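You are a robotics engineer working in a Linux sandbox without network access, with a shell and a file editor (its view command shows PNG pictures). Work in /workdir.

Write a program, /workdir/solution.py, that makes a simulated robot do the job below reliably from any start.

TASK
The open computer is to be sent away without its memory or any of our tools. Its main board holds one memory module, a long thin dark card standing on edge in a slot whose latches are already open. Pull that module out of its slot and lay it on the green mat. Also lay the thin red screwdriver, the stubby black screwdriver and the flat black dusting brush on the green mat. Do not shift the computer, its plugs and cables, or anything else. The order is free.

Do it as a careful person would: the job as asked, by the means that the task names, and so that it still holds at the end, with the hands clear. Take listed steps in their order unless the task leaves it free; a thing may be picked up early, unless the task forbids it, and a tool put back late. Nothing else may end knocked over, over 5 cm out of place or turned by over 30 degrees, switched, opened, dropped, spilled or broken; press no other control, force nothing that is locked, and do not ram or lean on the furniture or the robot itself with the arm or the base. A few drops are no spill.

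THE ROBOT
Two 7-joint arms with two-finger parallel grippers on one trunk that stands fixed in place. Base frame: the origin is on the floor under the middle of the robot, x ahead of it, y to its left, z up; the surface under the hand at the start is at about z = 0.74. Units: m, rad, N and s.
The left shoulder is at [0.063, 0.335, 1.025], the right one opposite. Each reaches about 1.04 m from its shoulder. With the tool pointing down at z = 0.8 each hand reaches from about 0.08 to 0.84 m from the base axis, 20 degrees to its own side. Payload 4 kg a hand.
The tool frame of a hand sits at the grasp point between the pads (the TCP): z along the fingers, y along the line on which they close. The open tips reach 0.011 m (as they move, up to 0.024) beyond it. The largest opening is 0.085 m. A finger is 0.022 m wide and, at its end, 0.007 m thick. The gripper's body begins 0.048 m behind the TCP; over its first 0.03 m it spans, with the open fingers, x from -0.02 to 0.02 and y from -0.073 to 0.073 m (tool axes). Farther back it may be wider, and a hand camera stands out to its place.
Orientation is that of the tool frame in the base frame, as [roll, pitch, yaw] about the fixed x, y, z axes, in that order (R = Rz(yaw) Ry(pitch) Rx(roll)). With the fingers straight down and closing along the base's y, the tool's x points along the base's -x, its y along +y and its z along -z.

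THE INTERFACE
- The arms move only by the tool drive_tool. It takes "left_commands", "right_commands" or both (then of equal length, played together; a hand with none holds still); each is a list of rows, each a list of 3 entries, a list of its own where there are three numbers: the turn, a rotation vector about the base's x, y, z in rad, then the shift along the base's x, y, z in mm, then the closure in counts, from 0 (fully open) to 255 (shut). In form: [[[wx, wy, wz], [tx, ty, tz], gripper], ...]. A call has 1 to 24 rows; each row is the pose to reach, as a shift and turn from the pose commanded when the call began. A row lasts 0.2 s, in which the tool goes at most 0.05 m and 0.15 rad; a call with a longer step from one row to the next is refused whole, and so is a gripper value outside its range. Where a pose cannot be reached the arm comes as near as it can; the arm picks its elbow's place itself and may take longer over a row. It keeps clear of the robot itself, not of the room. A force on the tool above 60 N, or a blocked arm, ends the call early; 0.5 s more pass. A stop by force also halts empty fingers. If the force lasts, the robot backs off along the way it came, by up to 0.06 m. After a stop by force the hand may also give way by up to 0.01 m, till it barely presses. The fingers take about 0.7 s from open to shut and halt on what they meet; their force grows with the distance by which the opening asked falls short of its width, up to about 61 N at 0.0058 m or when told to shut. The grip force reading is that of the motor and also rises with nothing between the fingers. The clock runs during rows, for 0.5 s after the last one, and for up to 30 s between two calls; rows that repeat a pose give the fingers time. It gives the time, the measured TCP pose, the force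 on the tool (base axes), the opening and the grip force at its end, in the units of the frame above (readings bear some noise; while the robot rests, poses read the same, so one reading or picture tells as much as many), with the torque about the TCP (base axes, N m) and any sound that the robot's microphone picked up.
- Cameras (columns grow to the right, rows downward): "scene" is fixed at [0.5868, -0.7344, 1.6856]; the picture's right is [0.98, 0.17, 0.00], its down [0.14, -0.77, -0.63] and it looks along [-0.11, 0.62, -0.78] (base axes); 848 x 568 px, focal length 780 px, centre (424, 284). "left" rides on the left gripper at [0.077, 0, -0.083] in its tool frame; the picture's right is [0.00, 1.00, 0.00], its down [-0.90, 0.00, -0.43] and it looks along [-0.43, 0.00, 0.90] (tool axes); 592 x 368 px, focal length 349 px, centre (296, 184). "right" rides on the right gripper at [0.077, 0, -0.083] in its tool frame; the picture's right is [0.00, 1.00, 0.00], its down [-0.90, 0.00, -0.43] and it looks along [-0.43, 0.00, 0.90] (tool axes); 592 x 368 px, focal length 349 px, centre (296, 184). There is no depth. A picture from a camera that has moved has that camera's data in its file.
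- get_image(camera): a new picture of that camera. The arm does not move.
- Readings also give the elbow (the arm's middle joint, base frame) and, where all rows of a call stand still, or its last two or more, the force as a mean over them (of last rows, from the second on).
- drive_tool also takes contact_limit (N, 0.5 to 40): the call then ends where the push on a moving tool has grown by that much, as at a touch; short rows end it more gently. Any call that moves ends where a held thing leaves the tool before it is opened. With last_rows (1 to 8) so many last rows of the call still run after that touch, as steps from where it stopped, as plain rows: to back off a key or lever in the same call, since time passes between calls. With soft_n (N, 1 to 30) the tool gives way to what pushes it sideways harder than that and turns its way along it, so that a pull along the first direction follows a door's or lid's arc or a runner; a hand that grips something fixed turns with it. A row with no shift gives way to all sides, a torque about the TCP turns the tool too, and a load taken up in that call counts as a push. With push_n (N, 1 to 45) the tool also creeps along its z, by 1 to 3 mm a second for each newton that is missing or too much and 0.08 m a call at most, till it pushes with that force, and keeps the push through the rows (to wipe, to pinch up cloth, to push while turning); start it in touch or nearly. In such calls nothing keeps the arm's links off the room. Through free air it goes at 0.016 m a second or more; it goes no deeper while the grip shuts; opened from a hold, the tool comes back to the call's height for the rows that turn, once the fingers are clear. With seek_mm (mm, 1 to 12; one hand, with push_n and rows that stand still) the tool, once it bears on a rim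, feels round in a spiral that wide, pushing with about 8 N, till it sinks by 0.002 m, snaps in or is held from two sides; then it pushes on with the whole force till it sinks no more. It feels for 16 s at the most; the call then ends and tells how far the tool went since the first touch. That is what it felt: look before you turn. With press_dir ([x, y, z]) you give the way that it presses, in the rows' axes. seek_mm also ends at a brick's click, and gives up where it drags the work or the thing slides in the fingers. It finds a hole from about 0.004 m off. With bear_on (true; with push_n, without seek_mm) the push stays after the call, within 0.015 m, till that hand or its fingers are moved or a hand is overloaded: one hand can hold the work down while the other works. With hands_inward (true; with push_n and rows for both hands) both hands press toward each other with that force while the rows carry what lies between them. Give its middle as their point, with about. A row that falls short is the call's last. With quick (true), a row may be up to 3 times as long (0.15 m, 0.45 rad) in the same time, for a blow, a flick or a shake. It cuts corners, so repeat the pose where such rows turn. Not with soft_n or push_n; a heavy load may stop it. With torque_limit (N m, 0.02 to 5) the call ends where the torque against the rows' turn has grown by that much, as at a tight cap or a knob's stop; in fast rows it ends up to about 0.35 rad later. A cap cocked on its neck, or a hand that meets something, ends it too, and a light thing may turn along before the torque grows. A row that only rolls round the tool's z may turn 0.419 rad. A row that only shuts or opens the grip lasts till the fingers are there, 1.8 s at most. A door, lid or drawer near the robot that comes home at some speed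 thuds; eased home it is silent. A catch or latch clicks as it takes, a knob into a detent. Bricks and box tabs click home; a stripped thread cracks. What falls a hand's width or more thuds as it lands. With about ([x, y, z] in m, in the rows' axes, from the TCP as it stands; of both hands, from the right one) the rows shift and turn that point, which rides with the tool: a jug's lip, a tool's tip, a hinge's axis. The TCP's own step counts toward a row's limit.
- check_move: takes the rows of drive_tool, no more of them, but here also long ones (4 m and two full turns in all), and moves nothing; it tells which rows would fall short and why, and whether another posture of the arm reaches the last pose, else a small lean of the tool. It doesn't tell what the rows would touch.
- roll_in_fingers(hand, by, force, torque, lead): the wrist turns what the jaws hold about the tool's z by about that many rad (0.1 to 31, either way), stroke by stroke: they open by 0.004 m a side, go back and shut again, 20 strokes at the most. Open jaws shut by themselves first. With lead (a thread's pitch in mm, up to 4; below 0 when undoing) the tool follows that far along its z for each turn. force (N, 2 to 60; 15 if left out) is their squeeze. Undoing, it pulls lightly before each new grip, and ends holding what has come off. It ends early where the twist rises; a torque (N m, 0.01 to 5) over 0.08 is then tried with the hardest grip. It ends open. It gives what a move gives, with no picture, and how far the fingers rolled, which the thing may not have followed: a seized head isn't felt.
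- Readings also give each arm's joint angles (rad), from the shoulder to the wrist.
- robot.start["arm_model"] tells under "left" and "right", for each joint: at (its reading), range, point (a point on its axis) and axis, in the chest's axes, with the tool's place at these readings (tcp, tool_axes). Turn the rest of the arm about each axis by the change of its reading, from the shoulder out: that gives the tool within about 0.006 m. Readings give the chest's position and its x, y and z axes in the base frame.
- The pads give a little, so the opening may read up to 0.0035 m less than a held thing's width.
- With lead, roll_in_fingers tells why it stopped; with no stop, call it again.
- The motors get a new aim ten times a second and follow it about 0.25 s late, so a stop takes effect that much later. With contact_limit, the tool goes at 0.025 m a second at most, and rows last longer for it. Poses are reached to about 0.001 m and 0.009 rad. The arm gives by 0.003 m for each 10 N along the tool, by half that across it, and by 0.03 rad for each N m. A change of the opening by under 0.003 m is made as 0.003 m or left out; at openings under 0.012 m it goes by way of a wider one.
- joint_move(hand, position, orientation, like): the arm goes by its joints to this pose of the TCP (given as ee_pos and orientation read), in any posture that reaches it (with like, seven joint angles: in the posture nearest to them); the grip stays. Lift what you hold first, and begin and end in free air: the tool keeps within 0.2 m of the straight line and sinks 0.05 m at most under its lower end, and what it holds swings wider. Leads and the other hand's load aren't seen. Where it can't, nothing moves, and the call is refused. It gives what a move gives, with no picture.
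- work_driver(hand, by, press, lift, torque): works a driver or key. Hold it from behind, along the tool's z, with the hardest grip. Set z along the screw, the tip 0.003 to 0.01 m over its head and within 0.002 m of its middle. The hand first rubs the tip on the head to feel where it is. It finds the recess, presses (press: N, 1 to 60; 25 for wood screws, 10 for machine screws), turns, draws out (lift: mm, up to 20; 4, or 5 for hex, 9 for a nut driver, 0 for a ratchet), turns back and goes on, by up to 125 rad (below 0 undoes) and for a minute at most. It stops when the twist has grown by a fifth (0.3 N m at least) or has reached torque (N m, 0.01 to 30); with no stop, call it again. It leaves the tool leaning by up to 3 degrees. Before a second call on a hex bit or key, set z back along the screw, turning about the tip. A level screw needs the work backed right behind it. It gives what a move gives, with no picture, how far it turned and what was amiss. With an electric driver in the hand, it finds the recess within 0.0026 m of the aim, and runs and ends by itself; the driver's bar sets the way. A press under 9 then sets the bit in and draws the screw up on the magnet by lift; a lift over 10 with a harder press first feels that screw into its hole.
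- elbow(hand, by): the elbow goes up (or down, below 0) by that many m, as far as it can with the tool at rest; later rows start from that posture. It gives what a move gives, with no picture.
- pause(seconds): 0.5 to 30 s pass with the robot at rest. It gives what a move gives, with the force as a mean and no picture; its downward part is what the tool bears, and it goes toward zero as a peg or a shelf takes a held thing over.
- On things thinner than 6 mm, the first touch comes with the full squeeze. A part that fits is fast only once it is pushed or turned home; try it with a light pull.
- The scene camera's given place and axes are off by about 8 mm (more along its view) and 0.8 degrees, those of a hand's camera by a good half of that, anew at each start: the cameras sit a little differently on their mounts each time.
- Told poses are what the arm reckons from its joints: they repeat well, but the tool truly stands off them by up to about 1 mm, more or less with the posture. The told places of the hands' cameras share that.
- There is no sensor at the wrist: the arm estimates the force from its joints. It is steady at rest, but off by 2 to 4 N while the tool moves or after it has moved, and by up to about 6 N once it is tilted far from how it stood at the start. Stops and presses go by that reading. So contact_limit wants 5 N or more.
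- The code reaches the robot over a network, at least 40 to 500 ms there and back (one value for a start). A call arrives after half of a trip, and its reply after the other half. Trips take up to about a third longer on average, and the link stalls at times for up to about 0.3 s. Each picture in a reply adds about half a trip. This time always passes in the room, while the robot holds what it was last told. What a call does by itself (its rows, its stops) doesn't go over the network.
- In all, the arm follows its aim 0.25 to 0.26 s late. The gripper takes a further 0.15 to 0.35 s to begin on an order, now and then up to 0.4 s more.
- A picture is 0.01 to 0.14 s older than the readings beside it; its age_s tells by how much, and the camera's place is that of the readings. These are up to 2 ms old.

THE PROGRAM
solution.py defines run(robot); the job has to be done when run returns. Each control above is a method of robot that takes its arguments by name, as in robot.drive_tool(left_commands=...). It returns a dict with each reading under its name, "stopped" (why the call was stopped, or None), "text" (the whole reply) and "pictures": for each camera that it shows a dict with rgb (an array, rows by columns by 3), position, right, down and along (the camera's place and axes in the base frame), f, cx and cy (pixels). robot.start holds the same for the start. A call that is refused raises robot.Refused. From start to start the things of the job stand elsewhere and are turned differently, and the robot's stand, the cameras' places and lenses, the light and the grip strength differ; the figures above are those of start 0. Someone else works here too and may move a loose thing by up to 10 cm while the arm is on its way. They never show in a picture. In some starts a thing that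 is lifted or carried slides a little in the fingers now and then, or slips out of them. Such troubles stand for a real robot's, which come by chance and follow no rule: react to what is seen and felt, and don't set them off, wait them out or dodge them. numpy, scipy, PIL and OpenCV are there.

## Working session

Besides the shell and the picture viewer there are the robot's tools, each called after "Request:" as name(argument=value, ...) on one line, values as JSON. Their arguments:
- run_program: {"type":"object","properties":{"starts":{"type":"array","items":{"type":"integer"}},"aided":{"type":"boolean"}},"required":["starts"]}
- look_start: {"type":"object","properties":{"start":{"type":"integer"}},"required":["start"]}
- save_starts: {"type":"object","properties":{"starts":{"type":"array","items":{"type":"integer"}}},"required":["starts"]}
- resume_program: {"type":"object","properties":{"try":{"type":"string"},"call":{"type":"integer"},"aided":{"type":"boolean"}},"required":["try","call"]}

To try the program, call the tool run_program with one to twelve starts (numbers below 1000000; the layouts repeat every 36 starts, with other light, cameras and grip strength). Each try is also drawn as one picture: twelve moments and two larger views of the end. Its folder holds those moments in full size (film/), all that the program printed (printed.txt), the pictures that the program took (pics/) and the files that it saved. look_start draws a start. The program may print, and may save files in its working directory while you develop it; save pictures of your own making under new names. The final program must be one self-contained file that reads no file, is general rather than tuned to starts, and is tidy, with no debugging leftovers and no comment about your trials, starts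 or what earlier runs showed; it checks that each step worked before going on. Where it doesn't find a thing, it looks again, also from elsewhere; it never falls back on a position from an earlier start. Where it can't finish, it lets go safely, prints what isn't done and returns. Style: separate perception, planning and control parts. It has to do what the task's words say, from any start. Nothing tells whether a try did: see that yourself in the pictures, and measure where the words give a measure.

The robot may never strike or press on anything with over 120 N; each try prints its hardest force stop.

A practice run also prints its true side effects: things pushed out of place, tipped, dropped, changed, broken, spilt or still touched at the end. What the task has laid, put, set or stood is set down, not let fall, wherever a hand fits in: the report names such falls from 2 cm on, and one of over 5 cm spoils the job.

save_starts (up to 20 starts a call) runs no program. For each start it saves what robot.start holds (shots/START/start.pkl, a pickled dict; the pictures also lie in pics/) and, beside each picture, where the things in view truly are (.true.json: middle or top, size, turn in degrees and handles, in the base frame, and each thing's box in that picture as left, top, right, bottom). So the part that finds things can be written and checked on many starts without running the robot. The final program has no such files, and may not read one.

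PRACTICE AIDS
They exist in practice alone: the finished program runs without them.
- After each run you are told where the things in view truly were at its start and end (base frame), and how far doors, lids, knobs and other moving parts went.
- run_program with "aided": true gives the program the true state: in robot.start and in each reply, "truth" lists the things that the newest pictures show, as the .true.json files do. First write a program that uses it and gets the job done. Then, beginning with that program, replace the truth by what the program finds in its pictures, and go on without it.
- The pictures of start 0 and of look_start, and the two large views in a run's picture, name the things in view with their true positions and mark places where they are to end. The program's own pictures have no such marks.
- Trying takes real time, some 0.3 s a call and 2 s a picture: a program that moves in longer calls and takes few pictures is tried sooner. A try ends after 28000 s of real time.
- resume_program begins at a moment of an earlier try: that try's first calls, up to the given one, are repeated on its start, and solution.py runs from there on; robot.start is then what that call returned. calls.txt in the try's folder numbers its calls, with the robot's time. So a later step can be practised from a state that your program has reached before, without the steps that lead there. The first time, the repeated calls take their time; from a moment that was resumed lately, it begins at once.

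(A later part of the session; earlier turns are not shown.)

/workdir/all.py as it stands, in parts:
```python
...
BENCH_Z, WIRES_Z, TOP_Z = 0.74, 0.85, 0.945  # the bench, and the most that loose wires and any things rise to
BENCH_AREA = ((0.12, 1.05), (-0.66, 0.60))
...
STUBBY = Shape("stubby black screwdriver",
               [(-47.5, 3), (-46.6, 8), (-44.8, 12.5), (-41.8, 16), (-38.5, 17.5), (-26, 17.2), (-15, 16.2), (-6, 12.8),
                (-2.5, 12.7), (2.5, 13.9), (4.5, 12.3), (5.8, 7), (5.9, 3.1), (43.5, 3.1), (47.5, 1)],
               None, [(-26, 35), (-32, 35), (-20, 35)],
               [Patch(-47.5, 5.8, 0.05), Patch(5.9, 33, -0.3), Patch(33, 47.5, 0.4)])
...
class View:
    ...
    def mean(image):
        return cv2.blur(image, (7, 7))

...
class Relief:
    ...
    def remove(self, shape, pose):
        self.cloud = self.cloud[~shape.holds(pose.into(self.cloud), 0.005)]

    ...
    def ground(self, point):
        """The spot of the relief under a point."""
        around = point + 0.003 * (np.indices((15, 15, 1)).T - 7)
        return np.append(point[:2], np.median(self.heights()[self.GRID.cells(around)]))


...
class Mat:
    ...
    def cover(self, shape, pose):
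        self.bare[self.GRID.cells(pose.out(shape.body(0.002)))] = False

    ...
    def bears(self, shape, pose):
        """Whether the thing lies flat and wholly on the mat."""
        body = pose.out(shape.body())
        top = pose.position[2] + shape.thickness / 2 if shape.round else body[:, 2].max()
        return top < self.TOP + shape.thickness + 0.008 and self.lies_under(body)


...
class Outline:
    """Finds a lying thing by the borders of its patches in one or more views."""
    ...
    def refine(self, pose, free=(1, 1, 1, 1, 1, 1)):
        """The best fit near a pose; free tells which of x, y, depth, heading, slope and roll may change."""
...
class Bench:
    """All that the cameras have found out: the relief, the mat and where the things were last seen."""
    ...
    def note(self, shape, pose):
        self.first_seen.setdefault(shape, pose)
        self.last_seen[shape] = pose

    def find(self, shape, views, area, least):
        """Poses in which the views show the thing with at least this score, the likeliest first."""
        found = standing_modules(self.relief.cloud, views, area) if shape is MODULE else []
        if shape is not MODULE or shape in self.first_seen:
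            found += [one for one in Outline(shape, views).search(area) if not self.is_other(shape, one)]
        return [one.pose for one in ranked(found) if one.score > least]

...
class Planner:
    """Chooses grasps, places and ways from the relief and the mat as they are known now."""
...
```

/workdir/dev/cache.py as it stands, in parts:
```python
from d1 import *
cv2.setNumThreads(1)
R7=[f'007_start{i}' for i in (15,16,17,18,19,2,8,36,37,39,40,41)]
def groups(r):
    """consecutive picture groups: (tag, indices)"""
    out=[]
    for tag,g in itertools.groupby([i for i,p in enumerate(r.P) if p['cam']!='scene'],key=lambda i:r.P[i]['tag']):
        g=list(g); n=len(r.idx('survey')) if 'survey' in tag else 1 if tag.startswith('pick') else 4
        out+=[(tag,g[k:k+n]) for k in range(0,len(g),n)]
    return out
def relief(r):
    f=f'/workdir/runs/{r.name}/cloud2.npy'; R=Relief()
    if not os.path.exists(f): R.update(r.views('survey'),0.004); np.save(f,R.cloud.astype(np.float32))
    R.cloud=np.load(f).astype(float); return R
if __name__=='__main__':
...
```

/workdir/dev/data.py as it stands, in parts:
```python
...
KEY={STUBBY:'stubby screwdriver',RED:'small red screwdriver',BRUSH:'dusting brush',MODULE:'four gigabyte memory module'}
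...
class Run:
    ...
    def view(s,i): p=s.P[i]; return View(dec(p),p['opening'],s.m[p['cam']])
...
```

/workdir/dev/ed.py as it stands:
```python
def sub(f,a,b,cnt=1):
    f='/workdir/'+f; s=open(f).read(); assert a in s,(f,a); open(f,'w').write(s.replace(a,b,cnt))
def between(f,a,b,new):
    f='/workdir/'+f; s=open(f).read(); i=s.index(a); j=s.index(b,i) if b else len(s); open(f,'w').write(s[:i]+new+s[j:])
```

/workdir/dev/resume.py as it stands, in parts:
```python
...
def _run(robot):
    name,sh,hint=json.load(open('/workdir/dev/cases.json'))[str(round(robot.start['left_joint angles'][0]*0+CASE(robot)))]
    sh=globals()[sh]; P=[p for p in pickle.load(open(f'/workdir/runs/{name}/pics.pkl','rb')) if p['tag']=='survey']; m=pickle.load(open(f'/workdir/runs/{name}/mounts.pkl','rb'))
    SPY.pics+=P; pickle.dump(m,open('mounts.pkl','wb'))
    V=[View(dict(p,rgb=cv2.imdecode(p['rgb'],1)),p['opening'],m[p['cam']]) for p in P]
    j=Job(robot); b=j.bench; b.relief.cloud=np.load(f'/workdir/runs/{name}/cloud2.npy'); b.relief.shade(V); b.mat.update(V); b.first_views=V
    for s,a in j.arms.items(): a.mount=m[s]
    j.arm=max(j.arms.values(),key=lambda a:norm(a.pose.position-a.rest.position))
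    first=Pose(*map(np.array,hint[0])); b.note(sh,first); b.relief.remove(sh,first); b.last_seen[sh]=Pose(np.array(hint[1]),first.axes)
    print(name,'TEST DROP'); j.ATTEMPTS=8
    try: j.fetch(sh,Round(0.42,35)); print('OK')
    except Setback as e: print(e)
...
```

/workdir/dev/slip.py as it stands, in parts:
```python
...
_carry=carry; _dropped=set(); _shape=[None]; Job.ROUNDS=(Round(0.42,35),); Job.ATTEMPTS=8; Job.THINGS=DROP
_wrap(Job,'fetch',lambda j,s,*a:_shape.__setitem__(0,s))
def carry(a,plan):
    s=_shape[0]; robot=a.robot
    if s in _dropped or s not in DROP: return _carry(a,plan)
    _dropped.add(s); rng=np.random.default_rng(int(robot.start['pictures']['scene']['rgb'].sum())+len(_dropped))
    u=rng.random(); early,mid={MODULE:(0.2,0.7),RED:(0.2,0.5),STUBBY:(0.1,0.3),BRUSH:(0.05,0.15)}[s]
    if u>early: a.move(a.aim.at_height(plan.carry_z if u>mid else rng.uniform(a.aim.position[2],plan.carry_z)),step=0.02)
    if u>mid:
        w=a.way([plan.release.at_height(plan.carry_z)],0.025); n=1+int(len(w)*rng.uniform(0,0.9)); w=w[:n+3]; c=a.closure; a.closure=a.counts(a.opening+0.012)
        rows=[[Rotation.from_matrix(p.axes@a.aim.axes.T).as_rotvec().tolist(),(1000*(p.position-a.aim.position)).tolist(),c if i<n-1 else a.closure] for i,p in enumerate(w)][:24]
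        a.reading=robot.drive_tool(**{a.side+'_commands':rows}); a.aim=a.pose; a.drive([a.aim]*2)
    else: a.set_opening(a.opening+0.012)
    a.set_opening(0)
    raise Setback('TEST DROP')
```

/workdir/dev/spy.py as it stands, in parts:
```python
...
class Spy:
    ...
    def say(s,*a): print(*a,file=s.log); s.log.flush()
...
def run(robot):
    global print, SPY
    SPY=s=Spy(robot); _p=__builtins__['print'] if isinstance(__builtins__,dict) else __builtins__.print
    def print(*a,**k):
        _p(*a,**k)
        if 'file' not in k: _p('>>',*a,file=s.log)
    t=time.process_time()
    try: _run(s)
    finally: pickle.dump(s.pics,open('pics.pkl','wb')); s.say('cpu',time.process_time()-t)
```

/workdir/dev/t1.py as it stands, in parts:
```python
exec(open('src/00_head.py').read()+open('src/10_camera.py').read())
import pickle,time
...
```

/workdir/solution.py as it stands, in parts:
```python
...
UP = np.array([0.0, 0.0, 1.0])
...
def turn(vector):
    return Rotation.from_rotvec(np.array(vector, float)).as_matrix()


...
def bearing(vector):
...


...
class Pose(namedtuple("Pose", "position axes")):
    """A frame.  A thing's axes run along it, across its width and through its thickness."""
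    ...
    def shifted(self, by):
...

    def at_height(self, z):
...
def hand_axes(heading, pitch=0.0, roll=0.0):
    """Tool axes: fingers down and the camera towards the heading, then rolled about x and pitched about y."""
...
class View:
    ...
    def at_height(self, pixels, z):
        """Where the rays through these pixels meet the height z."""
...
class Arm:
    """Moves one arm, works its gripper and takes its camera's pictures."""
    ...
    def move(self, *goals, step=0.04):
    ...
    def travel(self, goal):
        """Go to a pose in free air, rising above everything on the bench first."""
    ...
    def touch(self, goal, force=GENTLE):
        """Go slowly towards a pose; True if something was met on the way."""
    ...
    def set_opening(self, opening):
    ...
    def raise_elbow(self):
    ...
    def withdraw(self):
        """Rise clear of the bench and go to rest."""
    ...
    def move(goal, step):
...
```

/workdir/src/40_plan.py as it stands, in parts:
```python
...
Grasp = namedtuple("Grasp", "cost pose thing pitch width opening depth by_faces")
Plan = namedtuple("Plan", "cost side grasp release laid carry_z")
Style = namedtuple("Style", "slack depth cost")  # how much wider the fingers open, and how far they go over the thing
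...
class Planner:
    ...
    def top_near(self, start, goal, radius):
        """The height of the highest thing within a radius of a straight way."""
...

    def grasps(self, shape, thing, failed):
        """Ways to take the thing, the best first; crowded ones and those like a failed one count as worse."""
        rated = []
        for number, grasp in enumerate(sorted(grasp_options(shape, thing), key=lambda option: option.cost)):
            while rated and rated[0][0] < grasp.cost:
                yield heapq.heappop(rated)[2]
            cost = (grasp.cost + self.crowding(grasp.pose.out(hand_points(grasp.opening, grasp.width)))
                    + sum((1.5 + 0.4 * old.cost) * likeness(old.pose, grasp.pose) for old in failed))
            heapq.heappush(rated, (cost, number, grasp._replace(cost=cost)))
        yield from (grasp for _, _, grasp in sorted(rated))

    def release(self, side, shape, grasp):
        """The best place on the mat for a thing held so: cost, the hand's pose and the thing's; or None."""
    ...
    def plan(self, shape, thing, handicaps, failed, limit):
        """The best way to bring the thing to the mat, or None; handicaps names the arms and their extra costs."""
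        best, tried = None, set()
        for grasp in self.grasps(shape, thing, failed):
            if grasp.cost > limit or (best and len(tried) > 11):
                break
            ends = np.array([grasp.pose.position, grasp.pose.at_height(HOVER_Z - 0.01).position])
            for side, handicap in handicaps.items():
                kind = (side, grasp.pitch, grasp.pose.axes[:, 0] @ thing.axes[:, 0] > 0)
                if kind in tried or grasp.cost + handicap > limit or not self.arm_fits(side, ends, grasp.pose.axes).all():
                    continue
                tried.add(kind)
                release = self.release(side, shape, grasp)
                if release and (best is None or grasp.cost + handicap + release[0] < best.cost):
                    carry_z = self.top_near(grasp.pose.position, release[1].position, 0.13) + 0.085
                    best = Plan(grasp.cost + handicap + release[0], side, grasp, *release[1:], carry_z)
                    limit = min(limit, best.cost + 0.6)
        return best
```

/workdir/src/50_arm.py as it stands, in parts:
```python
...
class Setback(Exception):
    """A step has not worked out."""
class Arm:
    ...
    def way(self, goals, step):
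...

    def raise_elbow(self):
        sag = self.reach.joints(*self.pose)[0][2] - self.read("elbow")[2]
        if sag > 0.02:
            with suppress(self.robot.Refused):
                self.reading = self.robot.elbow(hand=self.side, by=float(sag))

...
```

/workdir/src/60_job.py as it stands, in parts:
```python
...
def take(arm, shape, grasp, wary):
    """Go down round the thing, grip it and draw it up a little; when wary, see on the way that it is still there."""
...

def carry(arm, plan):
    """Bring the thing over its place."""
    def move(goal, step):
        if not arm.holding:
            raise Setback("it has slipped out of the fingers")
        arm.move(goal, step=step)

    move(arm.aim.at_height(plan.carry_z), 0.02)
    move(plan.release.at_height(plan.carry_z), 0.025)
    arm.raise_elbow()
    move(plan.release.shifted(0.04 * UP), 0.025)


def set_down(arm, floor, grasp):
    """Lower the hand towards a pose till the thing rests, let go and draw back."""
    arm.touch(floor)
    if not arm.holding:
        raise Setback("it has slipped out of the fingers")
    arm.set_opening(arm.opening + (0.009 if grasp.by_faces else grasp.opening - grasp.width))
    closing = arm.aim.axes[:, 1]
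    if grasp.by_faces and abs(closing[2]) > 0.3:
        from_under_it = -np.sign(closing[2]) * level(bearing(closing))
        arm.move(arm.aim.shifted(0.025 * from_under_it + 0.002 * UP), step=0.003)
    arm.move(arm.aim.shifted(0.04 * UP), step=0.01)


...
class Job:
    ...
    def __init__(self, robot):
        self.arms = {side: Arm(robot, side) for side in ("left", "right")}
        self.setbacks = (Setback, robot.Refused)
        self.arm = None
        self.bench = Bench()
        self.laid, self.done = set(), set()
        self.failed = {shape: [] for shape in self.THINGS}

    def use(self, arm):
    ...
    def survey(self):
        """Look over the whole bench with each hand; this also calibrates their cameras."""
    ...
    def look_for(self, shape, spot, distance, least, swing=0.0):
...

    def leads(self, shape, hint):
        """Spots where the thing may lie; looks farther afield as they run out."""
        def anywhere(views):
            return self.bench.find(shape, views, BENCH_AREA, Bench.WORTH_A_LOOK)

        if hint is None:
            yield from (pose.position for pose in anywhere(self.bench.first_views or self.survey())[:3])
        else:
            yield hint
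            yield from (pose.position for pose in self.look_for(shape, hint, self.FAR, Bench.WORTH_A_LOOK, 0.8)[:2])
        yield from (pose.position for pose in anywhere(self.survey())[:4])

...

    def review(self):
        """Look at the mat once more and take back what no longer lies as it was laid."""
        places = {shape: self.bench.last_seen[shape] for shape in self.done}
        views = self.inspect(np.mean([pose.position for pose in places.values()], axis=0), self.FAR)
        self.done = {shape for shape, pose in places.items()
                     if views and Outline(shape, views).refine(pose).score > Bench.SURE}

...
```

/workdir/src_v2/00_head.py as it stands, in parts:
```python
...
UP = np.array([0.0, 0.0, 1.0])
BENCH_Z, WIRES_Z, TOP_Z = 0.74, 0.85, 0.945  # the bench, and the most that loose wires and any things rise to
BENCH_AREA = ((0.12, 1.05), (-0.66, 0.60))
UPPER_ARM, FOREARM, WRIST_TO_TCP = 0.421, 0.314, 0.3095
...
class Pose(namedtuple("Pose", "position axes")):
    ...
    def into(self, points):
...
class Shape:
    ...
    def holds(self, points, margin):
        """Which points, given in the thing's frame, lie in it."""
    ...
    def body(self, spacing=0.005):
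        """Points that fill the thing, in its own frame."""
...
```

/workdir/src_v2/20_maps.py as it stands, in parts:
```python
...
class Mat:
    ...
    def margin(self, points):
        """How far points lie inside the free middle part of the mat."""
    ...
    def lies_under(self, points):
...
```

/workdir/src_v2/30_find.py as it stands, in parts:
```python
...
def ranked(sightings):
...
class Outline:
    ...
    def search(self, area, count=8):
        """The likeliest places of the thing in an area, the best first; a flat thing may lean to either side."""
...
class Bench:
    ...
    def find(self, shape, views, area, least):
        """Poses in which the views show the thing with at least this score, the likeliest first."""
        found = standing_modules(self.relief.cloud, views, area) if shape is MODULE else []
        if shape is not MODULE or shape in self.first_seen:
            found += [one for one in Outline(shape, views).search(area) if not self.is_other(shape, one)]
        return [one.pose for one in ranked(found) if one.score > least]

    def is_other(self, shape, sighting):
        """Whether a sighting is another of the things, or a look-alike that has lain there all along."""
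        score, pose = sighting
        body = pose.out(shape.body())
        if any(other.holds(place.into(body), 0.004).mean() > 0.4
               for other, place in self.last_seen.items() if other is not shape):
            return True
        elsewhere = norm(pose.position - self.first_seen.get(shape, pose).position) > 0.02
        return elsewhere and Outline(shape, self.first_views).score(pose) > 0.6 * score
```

Request:
resume_program(try="021_start147", call=294, aided=true)

```text
start 147: the program ran to its end; ended at 690 s after 3 calls; force stops 0; side effects: none; picture: runs/022_start147/film.png
truly, at the start (base frame, m): four gigabyte memory module middle [0.411, -0.214, 0.773], turned 0.0 degrees; green antistatic mat top [0.61, 0.22, 0.742], turned 0.0 degrees; small red screwdriver middle [0.345, -0.208, 0.807], turned 0.0 degrees; dusting brush middle [0.598, -0.319, 0.907], turned 105.0 degrees; stubby screwdriver middle [0.33, -0.07, 0.911], turned 0.0 degrees; wrist strap clip middle [0.232, -0.335, 0.86], turned -180.0 degrees; power supply fan middle [0.325, -0.102, 0.822], turned to 0.0 degrees (shut 0.0, open 360.0); yellow disk power wires middle [0.457, -0.308, 0.821]; data plug at the disk middle [0.471, -0.359, 0.826], turned -176.0 degrees; wrapped sata cable middle [0.454, -0.324, 0.816]; red disk power wires middle [0.46, -0.308, 0.816]; processor power lead middle [0.356, -0.137, 0.784]; cooler fan middle [0.345, -0.225, 0.794], turned to -0.0 degrees (shut 0.0, open 360.0); red and black power wires middle [0.445, -0.22, 0.804]; red power wires middle [0.444, -0.213, 0.806]; red and black power wires middle [0.445, -0.226, 0.803]
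truly, at the end (base frame, m): four gigabyte memory module middle [0.664, 0.267, 0.744], turned 2.0 degrees; green antistatic mat top [0.61, 0.22, 0.742], turned 0.0 degrees; small red screwdriver middle [0.633, 0.313, 0.747], turned 75.0 degrees; dusting brush middle [0.615, 0.147, 0.746], turned -180.0 degrees; stubby screwdriver middle [0.558, 0.192, 0.757], turned -85.0 degrees; wrist strap clip middle [0.232, -0.335, 0.86], turned -179.0 degrees; data plug at the disk middle [0.471, -0.359, 0.826], turned -176.0 degrees; coiled wrist strap cord middle [0.284, -0.431, 0.756]; buckle and stud of the wrist strap middle [0.378, -0.446, 0.751], turned 0.0 degrees; antistatic wrist band middle [0.415, -0.446, 0.751], its own corners [[0.385, -0.449, 0.741], [0.385, -0.443, 0.741], [0.385, -0.443, 0.761], [0.385, -0.449, 0.761]], 20% lying open; wrapped sata cable middle [0.454, -0.324, 0.816]; yellow disk power wires middle [0.457, -0.308, 0.821]; red disk power wires middle [0.46, -0.308, 0.816]; old coin cell middle [0.35, -0.336, 0.759], turned 0.0 degrees; fitted hard disk middle [0.55, -0.349, 0.818], turned 179.0 degrees; lower rear twist pin of the cooler middle [0.308, -0.262, 0.785], turned to 0.0 degrees (shut 0.0, open 90.0)
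truly, parts that move: power supply fan turns from 0 (shut) to 360 (open) degrees: 0 at the start, 0 to 0 on the way, -0 at the end; cooler fan turns from 0 (shut) to 360 (open) degrees: -0 at the start, -0 to -0 on the way, -0 at the end; lower rear twist pin of the cooler turns from 0 (shut) to 90 (open) degrees: 0 at the start, 0 to 0 on the way, 0 at the end
[{'name': 'stubby screwdriver', 'centre': [0.558, 0.192, 0.757], 'size': [0.095, 0.036, 0.033], 'yaw': -85.0, 'tilt': 79, 'foot_top_z': [0.732, 0.782], 'handles': [[0.555, 0.217, 0.759]]}]
```

Request:
resume_program(try="021_start147", call=304, aided=true)

```text
start 147: the program ran to its end; ended at 706 s after 3 calls; force stops 0; side effects: none; picture: runs/023_start147/film.png
truly, at the start (base frame, m): four gigabyte memory module middle [0.411, -0.214, 0.773], turned 0.0 degrees; green antistatic mat top [0.61, 0.22, 0.742], turned 0.0 degrees; small red screwdriver middle [0.345, -0.208, 0.807], turned 0.0 degrees; dusting brush middle [0.598, -0.319, 0.907], turned 105.0 degrees; stubby screwdriver middle [0.33, -0.07, 0.911], turned 0.0 degrees; wrist strap clip middle [0.232, -0.335, 0.86], turned -180.0 degrees; power supply fan middle [0.325, -0.102, 0.822], turned to 0.0 degrees (shut 0.0, open 360.0); yellow disk power wires middle [0.457, -0.308, 0.821]; data plug at the disk middle [0.471, -0.359, 0.826], turned -176.0 degrees; wrapped sata cable middle [0.454, -0.324, 0.816]; red disk power wires middle [0.46, -0.308, 0.816]; processor power lead middle [0.356, -0.137, 0.784]; cooler fan middle [0.345, -0.225, 0.794], turned to -0.0 degrees (shut 0.0, open 360.0); red and black power wires middle [0.445, -0.22, 0.804]; red power wires middle [0.444, -0.213, 0.806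]; red and black power wires middle [0.445, -0.226, 0.803]
truly, at the end (base frame, m): four gigabyte memory module middle [0.664, 0.267, 0.744], turned 32.0 degrees; green antistatic mat top [0.61, 0.22, 0.742], turned 0.0 degrees; small red screwdriver middle [0.633, 0.313, 0.747], turned 75.0 degrees; dusting brush middle [0.615, 0.147, 0.746], turned -180.0 degrees; stubby screwdriver middle [0.556, 0.194, 0.757], turned -81.0 degrees; wrist strap clip middle [0.232, -0.335, 0.86], turned -179.0 degrees; data plug at the disk middle [0.471, -0.359, 0.826], turned -176.0 degrees; coiled wrist strap cord middle [0.284, -0.431, 0.756]; buckle and stud of the wrist strap middle [0.378, -0.446, 0.751], turned 0.0 degrees; antistatic wrist band middle [0.415, -0.446, 0.751], its own corners [[0.385, -0.449, 0.741], [0.385, -0.443, 0.741], [0.385, -0.443, 0.761], [0.385, -0.449, 0.761]], 20% lying open; wrapped sata cable middle [0.454, -0.324, 0.816]; yellow disk power wires middle [0.457, -0.308, 0.821]; red disk power wires middle [0.46, -0.308, 0.816]; old coin cell middle [0.35, -0.336, 0.759], turned 0.0 degrees; fitted hard disk middle [0.55, -0.349, 0.818], turned 179.0 degrees; lower rear twist pin of the cooler middle [0.308, -0.262, 0.785], turned to 0.0 degrees (shut 0.0, open 90.0)
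truly, parts that move: power supply fan turns from 0 (shut) to 360 (open) degrees: 0 at the start, 0 to 0 on the way, -0 at the end; cooler fan turns from 0 (shut) to 360 (open) degrees: -0 at the start, -0 to -0 on the way, -0 at the end; lower rear twist pin of the cooler turns from 0 (shut) to 90 (open) degrees: 0 at the start, 0 to 0 on the way, 0 at the end
[{'name': 'stubby screwdriver', 'centre': [0.556, 0.194, 0.757], 'size': [0.095, 0.036, 0.033], 'yaw': -81.0, 'tilt': 79, 'foot_top_z': [0.732, 0.782], 'handles': [[0.552, 0.219, 0.759]]}]
```

```bash
cd /workdir && cat > dev/probe2.py <<'E'

def run(robot):
    A=Arm(robot,'left'); A.travel(Pose(np.array([0.53,0.27,0.99]),hand_axes(0))); A.set_opening(0.055); A.raise_elbow()
    def truth():
        r=robot.get_image(camera='scene'); t=[t for t in r['truth'] if t['name'].startswith('stubby')]
        if not t: r=robot.get_image(camera=A.side); t=[t for t in r['truth'] if t['name'].startswith('stubby')]
        t=t[0]; r=np.radians(t['tilt']); t['s']=np.degrees((1000*np.ptp(t['foot_top_z'])-35.6*abs(np.sin(r))-33*abs(np.cos(r)))/95); return t
    f=lambda t:f"{t['tilt']}/{t['s']:.1f}/{t['centre'][2]}"
    t=truth(); home=np.array([0.55,0.22,0.759]); print(f(t))
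    for roll,up in [(0,8),(0,0),(0,10),(-40,5),(0,8),(-40,5),(0,8),(-40,5),(0,8),(-40,5),(0,8),(-40,5),(0,8),(-40,5),(0,8)]:
        h=np.array(t['handles'][0]); yaw=bearing(np.array(t['centre'])-h)
        g=Pose(h+0.018*UP,hand_axes(yaw))
        A.move(g.at_height(0.82),step=0.02); A.touch(g); A.set_opening(0); op=A.opening
        A.move(A.aim.shifted(0.015*UP),step=0.01)
        ax=turn((-np.radians(up),0,0))@hand_axes(-np.pi/2,0,np.radians(roll)); p=Pose(home-0.018*ax[:,2],ax)
        A.move(p.shifted(0.015*UP),step=0.02); A.touch(p.shifted(-0.01*UP)); m=truth(); A.set_opening(0.045); A.move(A.aim.shifted(-0.06*ax[:,2]),step=0.01); A.set_opening(0.055)
        n=truth(); robot.pause(seconds=20); t=truth(); print(f"grip {1000*op:.1f} roll {roll} up {up}: held {f(m)} free {f(n)} later {f(t)}")
    A.withdraw()
E
cat src/*.py dev/probe2.py > solution.py
```

```text
(no output)
```

Request:
resume_program(try="020_start147", call=271, aided=true)

```text
start 147: the program ran to its end; ended at 1206 s after 200 calls; force stops 0; side effects: stubby screwdriver doesn't lie flat; picture: runs/024_start147/film.png
truly, at the start (base frame, m): four gigabyte memory module middle [0.411, -0.214, 0.773], turned 0.0 degrees; green antistatic mat top [0.61, 0.22, 0.742], turned 0.0 degrees; small red screwdriver middle [0.345, -0.208, 0.807], turned 0.0 degrees; dusting brush middle [0.598, -0.319, 0.907], turned 105.0 degrees; stubby screwdriver middle [0.33, -0.07, 0.911], turned 0.0 degrees; wrist strap clip middle [0.232, -0.335, 0.86], turned -180.0 degrees; power supply fan middle [0.325, -0.102, 0.822], turned to 0.0 degrees (shut 0.0, open 360.0); yellow disk power wires middle [0.457, -0.308, 0.821]; data plug at the disk middle [0.471, -0.359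, 0.826], turned -176.0 degrees; wrapped sata cable middle [0.454, -0.324, 0.816]; red disk power wires middle [0.46, -0.308, 0.816]; processor power lead middle [0.356, -0.137, 0.784]; cooler fan middle [0.345, -0.225, 0.794], turned to -0.0 degrees (shut 0.0, open 360.0); red and black power wires middle [0.445, -0.22, 0.804]; red power wires middle [0.444, -0.213, 0.806]; red and black power wires middle [0.445, -0.226, 0.803]
truly, at the end (base frame, m): four gigabyte memory module middle [0.664, 0.267, 0.744], turned 6.0 degrees; green antistatic mat top [0.61, 0.22, 0.742], turned 0.0 degrees; small red screwdriver middle [0.633, 0.313, 0.747], turned 75.0 degrees; dusting brush middle [0.616, 0.147, 0.746], turned -180.0 degrees; stubby screwdriver middle [0.55, 0.194, 0.752], turned -88.0 degrees; wrist strap clip middle [0.232, -0.335, 0.86], turned -179.0 degrees; data plug at the disk middle [0.471, -0.359, 0.826], turned -176.0 degrees; coiled wrist strap cord middle [0.284, -0.431, 0.756]; buckle and stud of the wrist strap middle [0.378, -0.446, 0.751], turned 0.0 degrees; antistatic wrist band middle [0.415, -0.446, 0.751], its own corners [[0.385, -0.449, 0.741], [0.385, -0.443, 0.741], [0.385, -0.443, 0.761], [0.385, -0.449, 0.761]], 20% lying open; wrapped sata cable middle [0.454, -0.324, 0.816]; yellow disk power wires middle [0.457, -0.308, 0.821]; red disk power wires middle [0.46, -0.308, 0.816]; old coin cell middle [0.35, -0.336, 0.759], turned 0.0 degrees; fitted hard disk middle [0.55, -0.349, 0.818], turned 179.0 degrees; lower rear twist pin of the cooler middle [0.308, -0.262, 0.785], turned to 0.0 degrees (shut 0.0, open 90.0)
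truly, parts that move: power supply fan turns from 0 (shut) to 360 (open) degrees: 0 at the start, 0 to 0 on the way, 0 at the end; cooler fan turns from 0 (shut) to 360 (open) degrees: -0 at the start, -0 to -0 on the way, -0 at the end; lower rear twist pin of the cooler turns from 0 (shut) to 90 (open) degrees: 0 at the start, 0 to 0 on the way, 0 at the end; upper latch of the outer memory slot turns from 0 (shut) to 28 (open) degrees: 28 at the start, 28 to 28 on the way, 28 at the end
78/6.8/0.756
grip 32.8 roll 0 up 8: held 77/1.7/0.76 free 79/5.3/0.757 later 79/5.3/0.757
grip 32.3 roll 0 up 0: held 78/4.4/0.757 free 79/5.3/0.757 later 79/5.3/0.757
grip 32.3 roll 0 up 10: held 77/5.4/0.763 free 79/5.3/0.757 later 79/5.3/0.757
grip 32.8 roll -40 up 5: held 117/1.4/0.761 free 114/10.9/0.755 later 114/10.9/0.755
grip 36.4 roll 0 up 8: held 112/3.4/0.758 free 114/9.1/0.755 later 114/9.1/0.755
grip 36.4 roll -40 up 5: held 152/3.1/0.76 free 155/9.7/0.752 later 155/9.7/0.752
grip 36.0 roll 0 up 8: held 158/2.5/0.757 free 155/9.7/0.752 later 155/9.7/0.752
grip 36.0 roll -40 up 5: held 161/4.3/0.758 free 166/8.1/0.751 later 166/8.1/0.751
grip 35.6 roll 0 up 8: held 174/3.9/0.755 free 169/6.5/0.752 later 169/6.5/0.752
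grip 35.6 roll -40 up 5: held 142/4.3/0.758 free 166/8.1/0.751 later 166/8.1/0.751
grip 36.0 roll 0 up 8: held 174/3.9/0.755 free 169/6.5/0.752 later 169/6.5/0.752
grip 35.6 roll -40 up 5: held 141/3.6/0.759 free 154/11.9/0.751 later 154/11.9/0.751
grip 36.0 roll 0 up 8: held 157/5.3/0.755 free 155/9.7/0.752 later 155/9.7/0.752
grip 36.0 roll -40 up 5: held 162/4.0/0.759 free 154/11.9/0.751 later 154/11.9/0.751
grip 35.6 roll 0 up 8: held 157/5.3/0.755 free 155/9.7/0.752 later 155/9.7/0.752
```

```bash
cd /workdir/dev && cat d1.py | head -40; ls ../runs/017_start117 ../runs/020_start147
```

```text
from data import *
DR=[f'008_start{i}' for i in list(range(42,53))+[55]]
if __name__=='__main__':
  ims={s:[] for s in KEY}
  for run in DR:
    r=Run(run)
    for s in KEY:
        I=r.idx('fallen '+s.name)
        if not I: continue
        t=r.truths[I[-1]][KEY[s]]
        print(run[9:],s.name[:6],len(I),t['centre'],t['yaw'],t['tilt'],t['foot_top_z'])
        v=r.view(I[0]); p=v.project(np.array(t['centre']))
        im=cv2.getRectSubPix(bgr(v),(240,200),tuple(map(float,p))); im=cv2.resize(im,None,fx=1.6,fy=1.6,interpolation=cv2.INTER_CUBIC); cv2.putText(im,run[9:],(5,20),0,0.6,(0,255,255),2); ims[s].append(im)
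  print(t)
  tile(ims[MODULE]+ims[STUBBY],5,'a.png'); tile(ims[RED]+ims[BRUSH],5,'b.png')
../runs/017_start117:
calls.txt
cloud2.npy
cloud3.npy
film.png
log.txt
mounts.pkl
pics.pkl
plans.pk
printed.txt
solution.py

../runs/020_start147:
calls.txt
film
film.png
log.txt
pics
pics.pkl
plans.pk
printed.txt
solution.py
```

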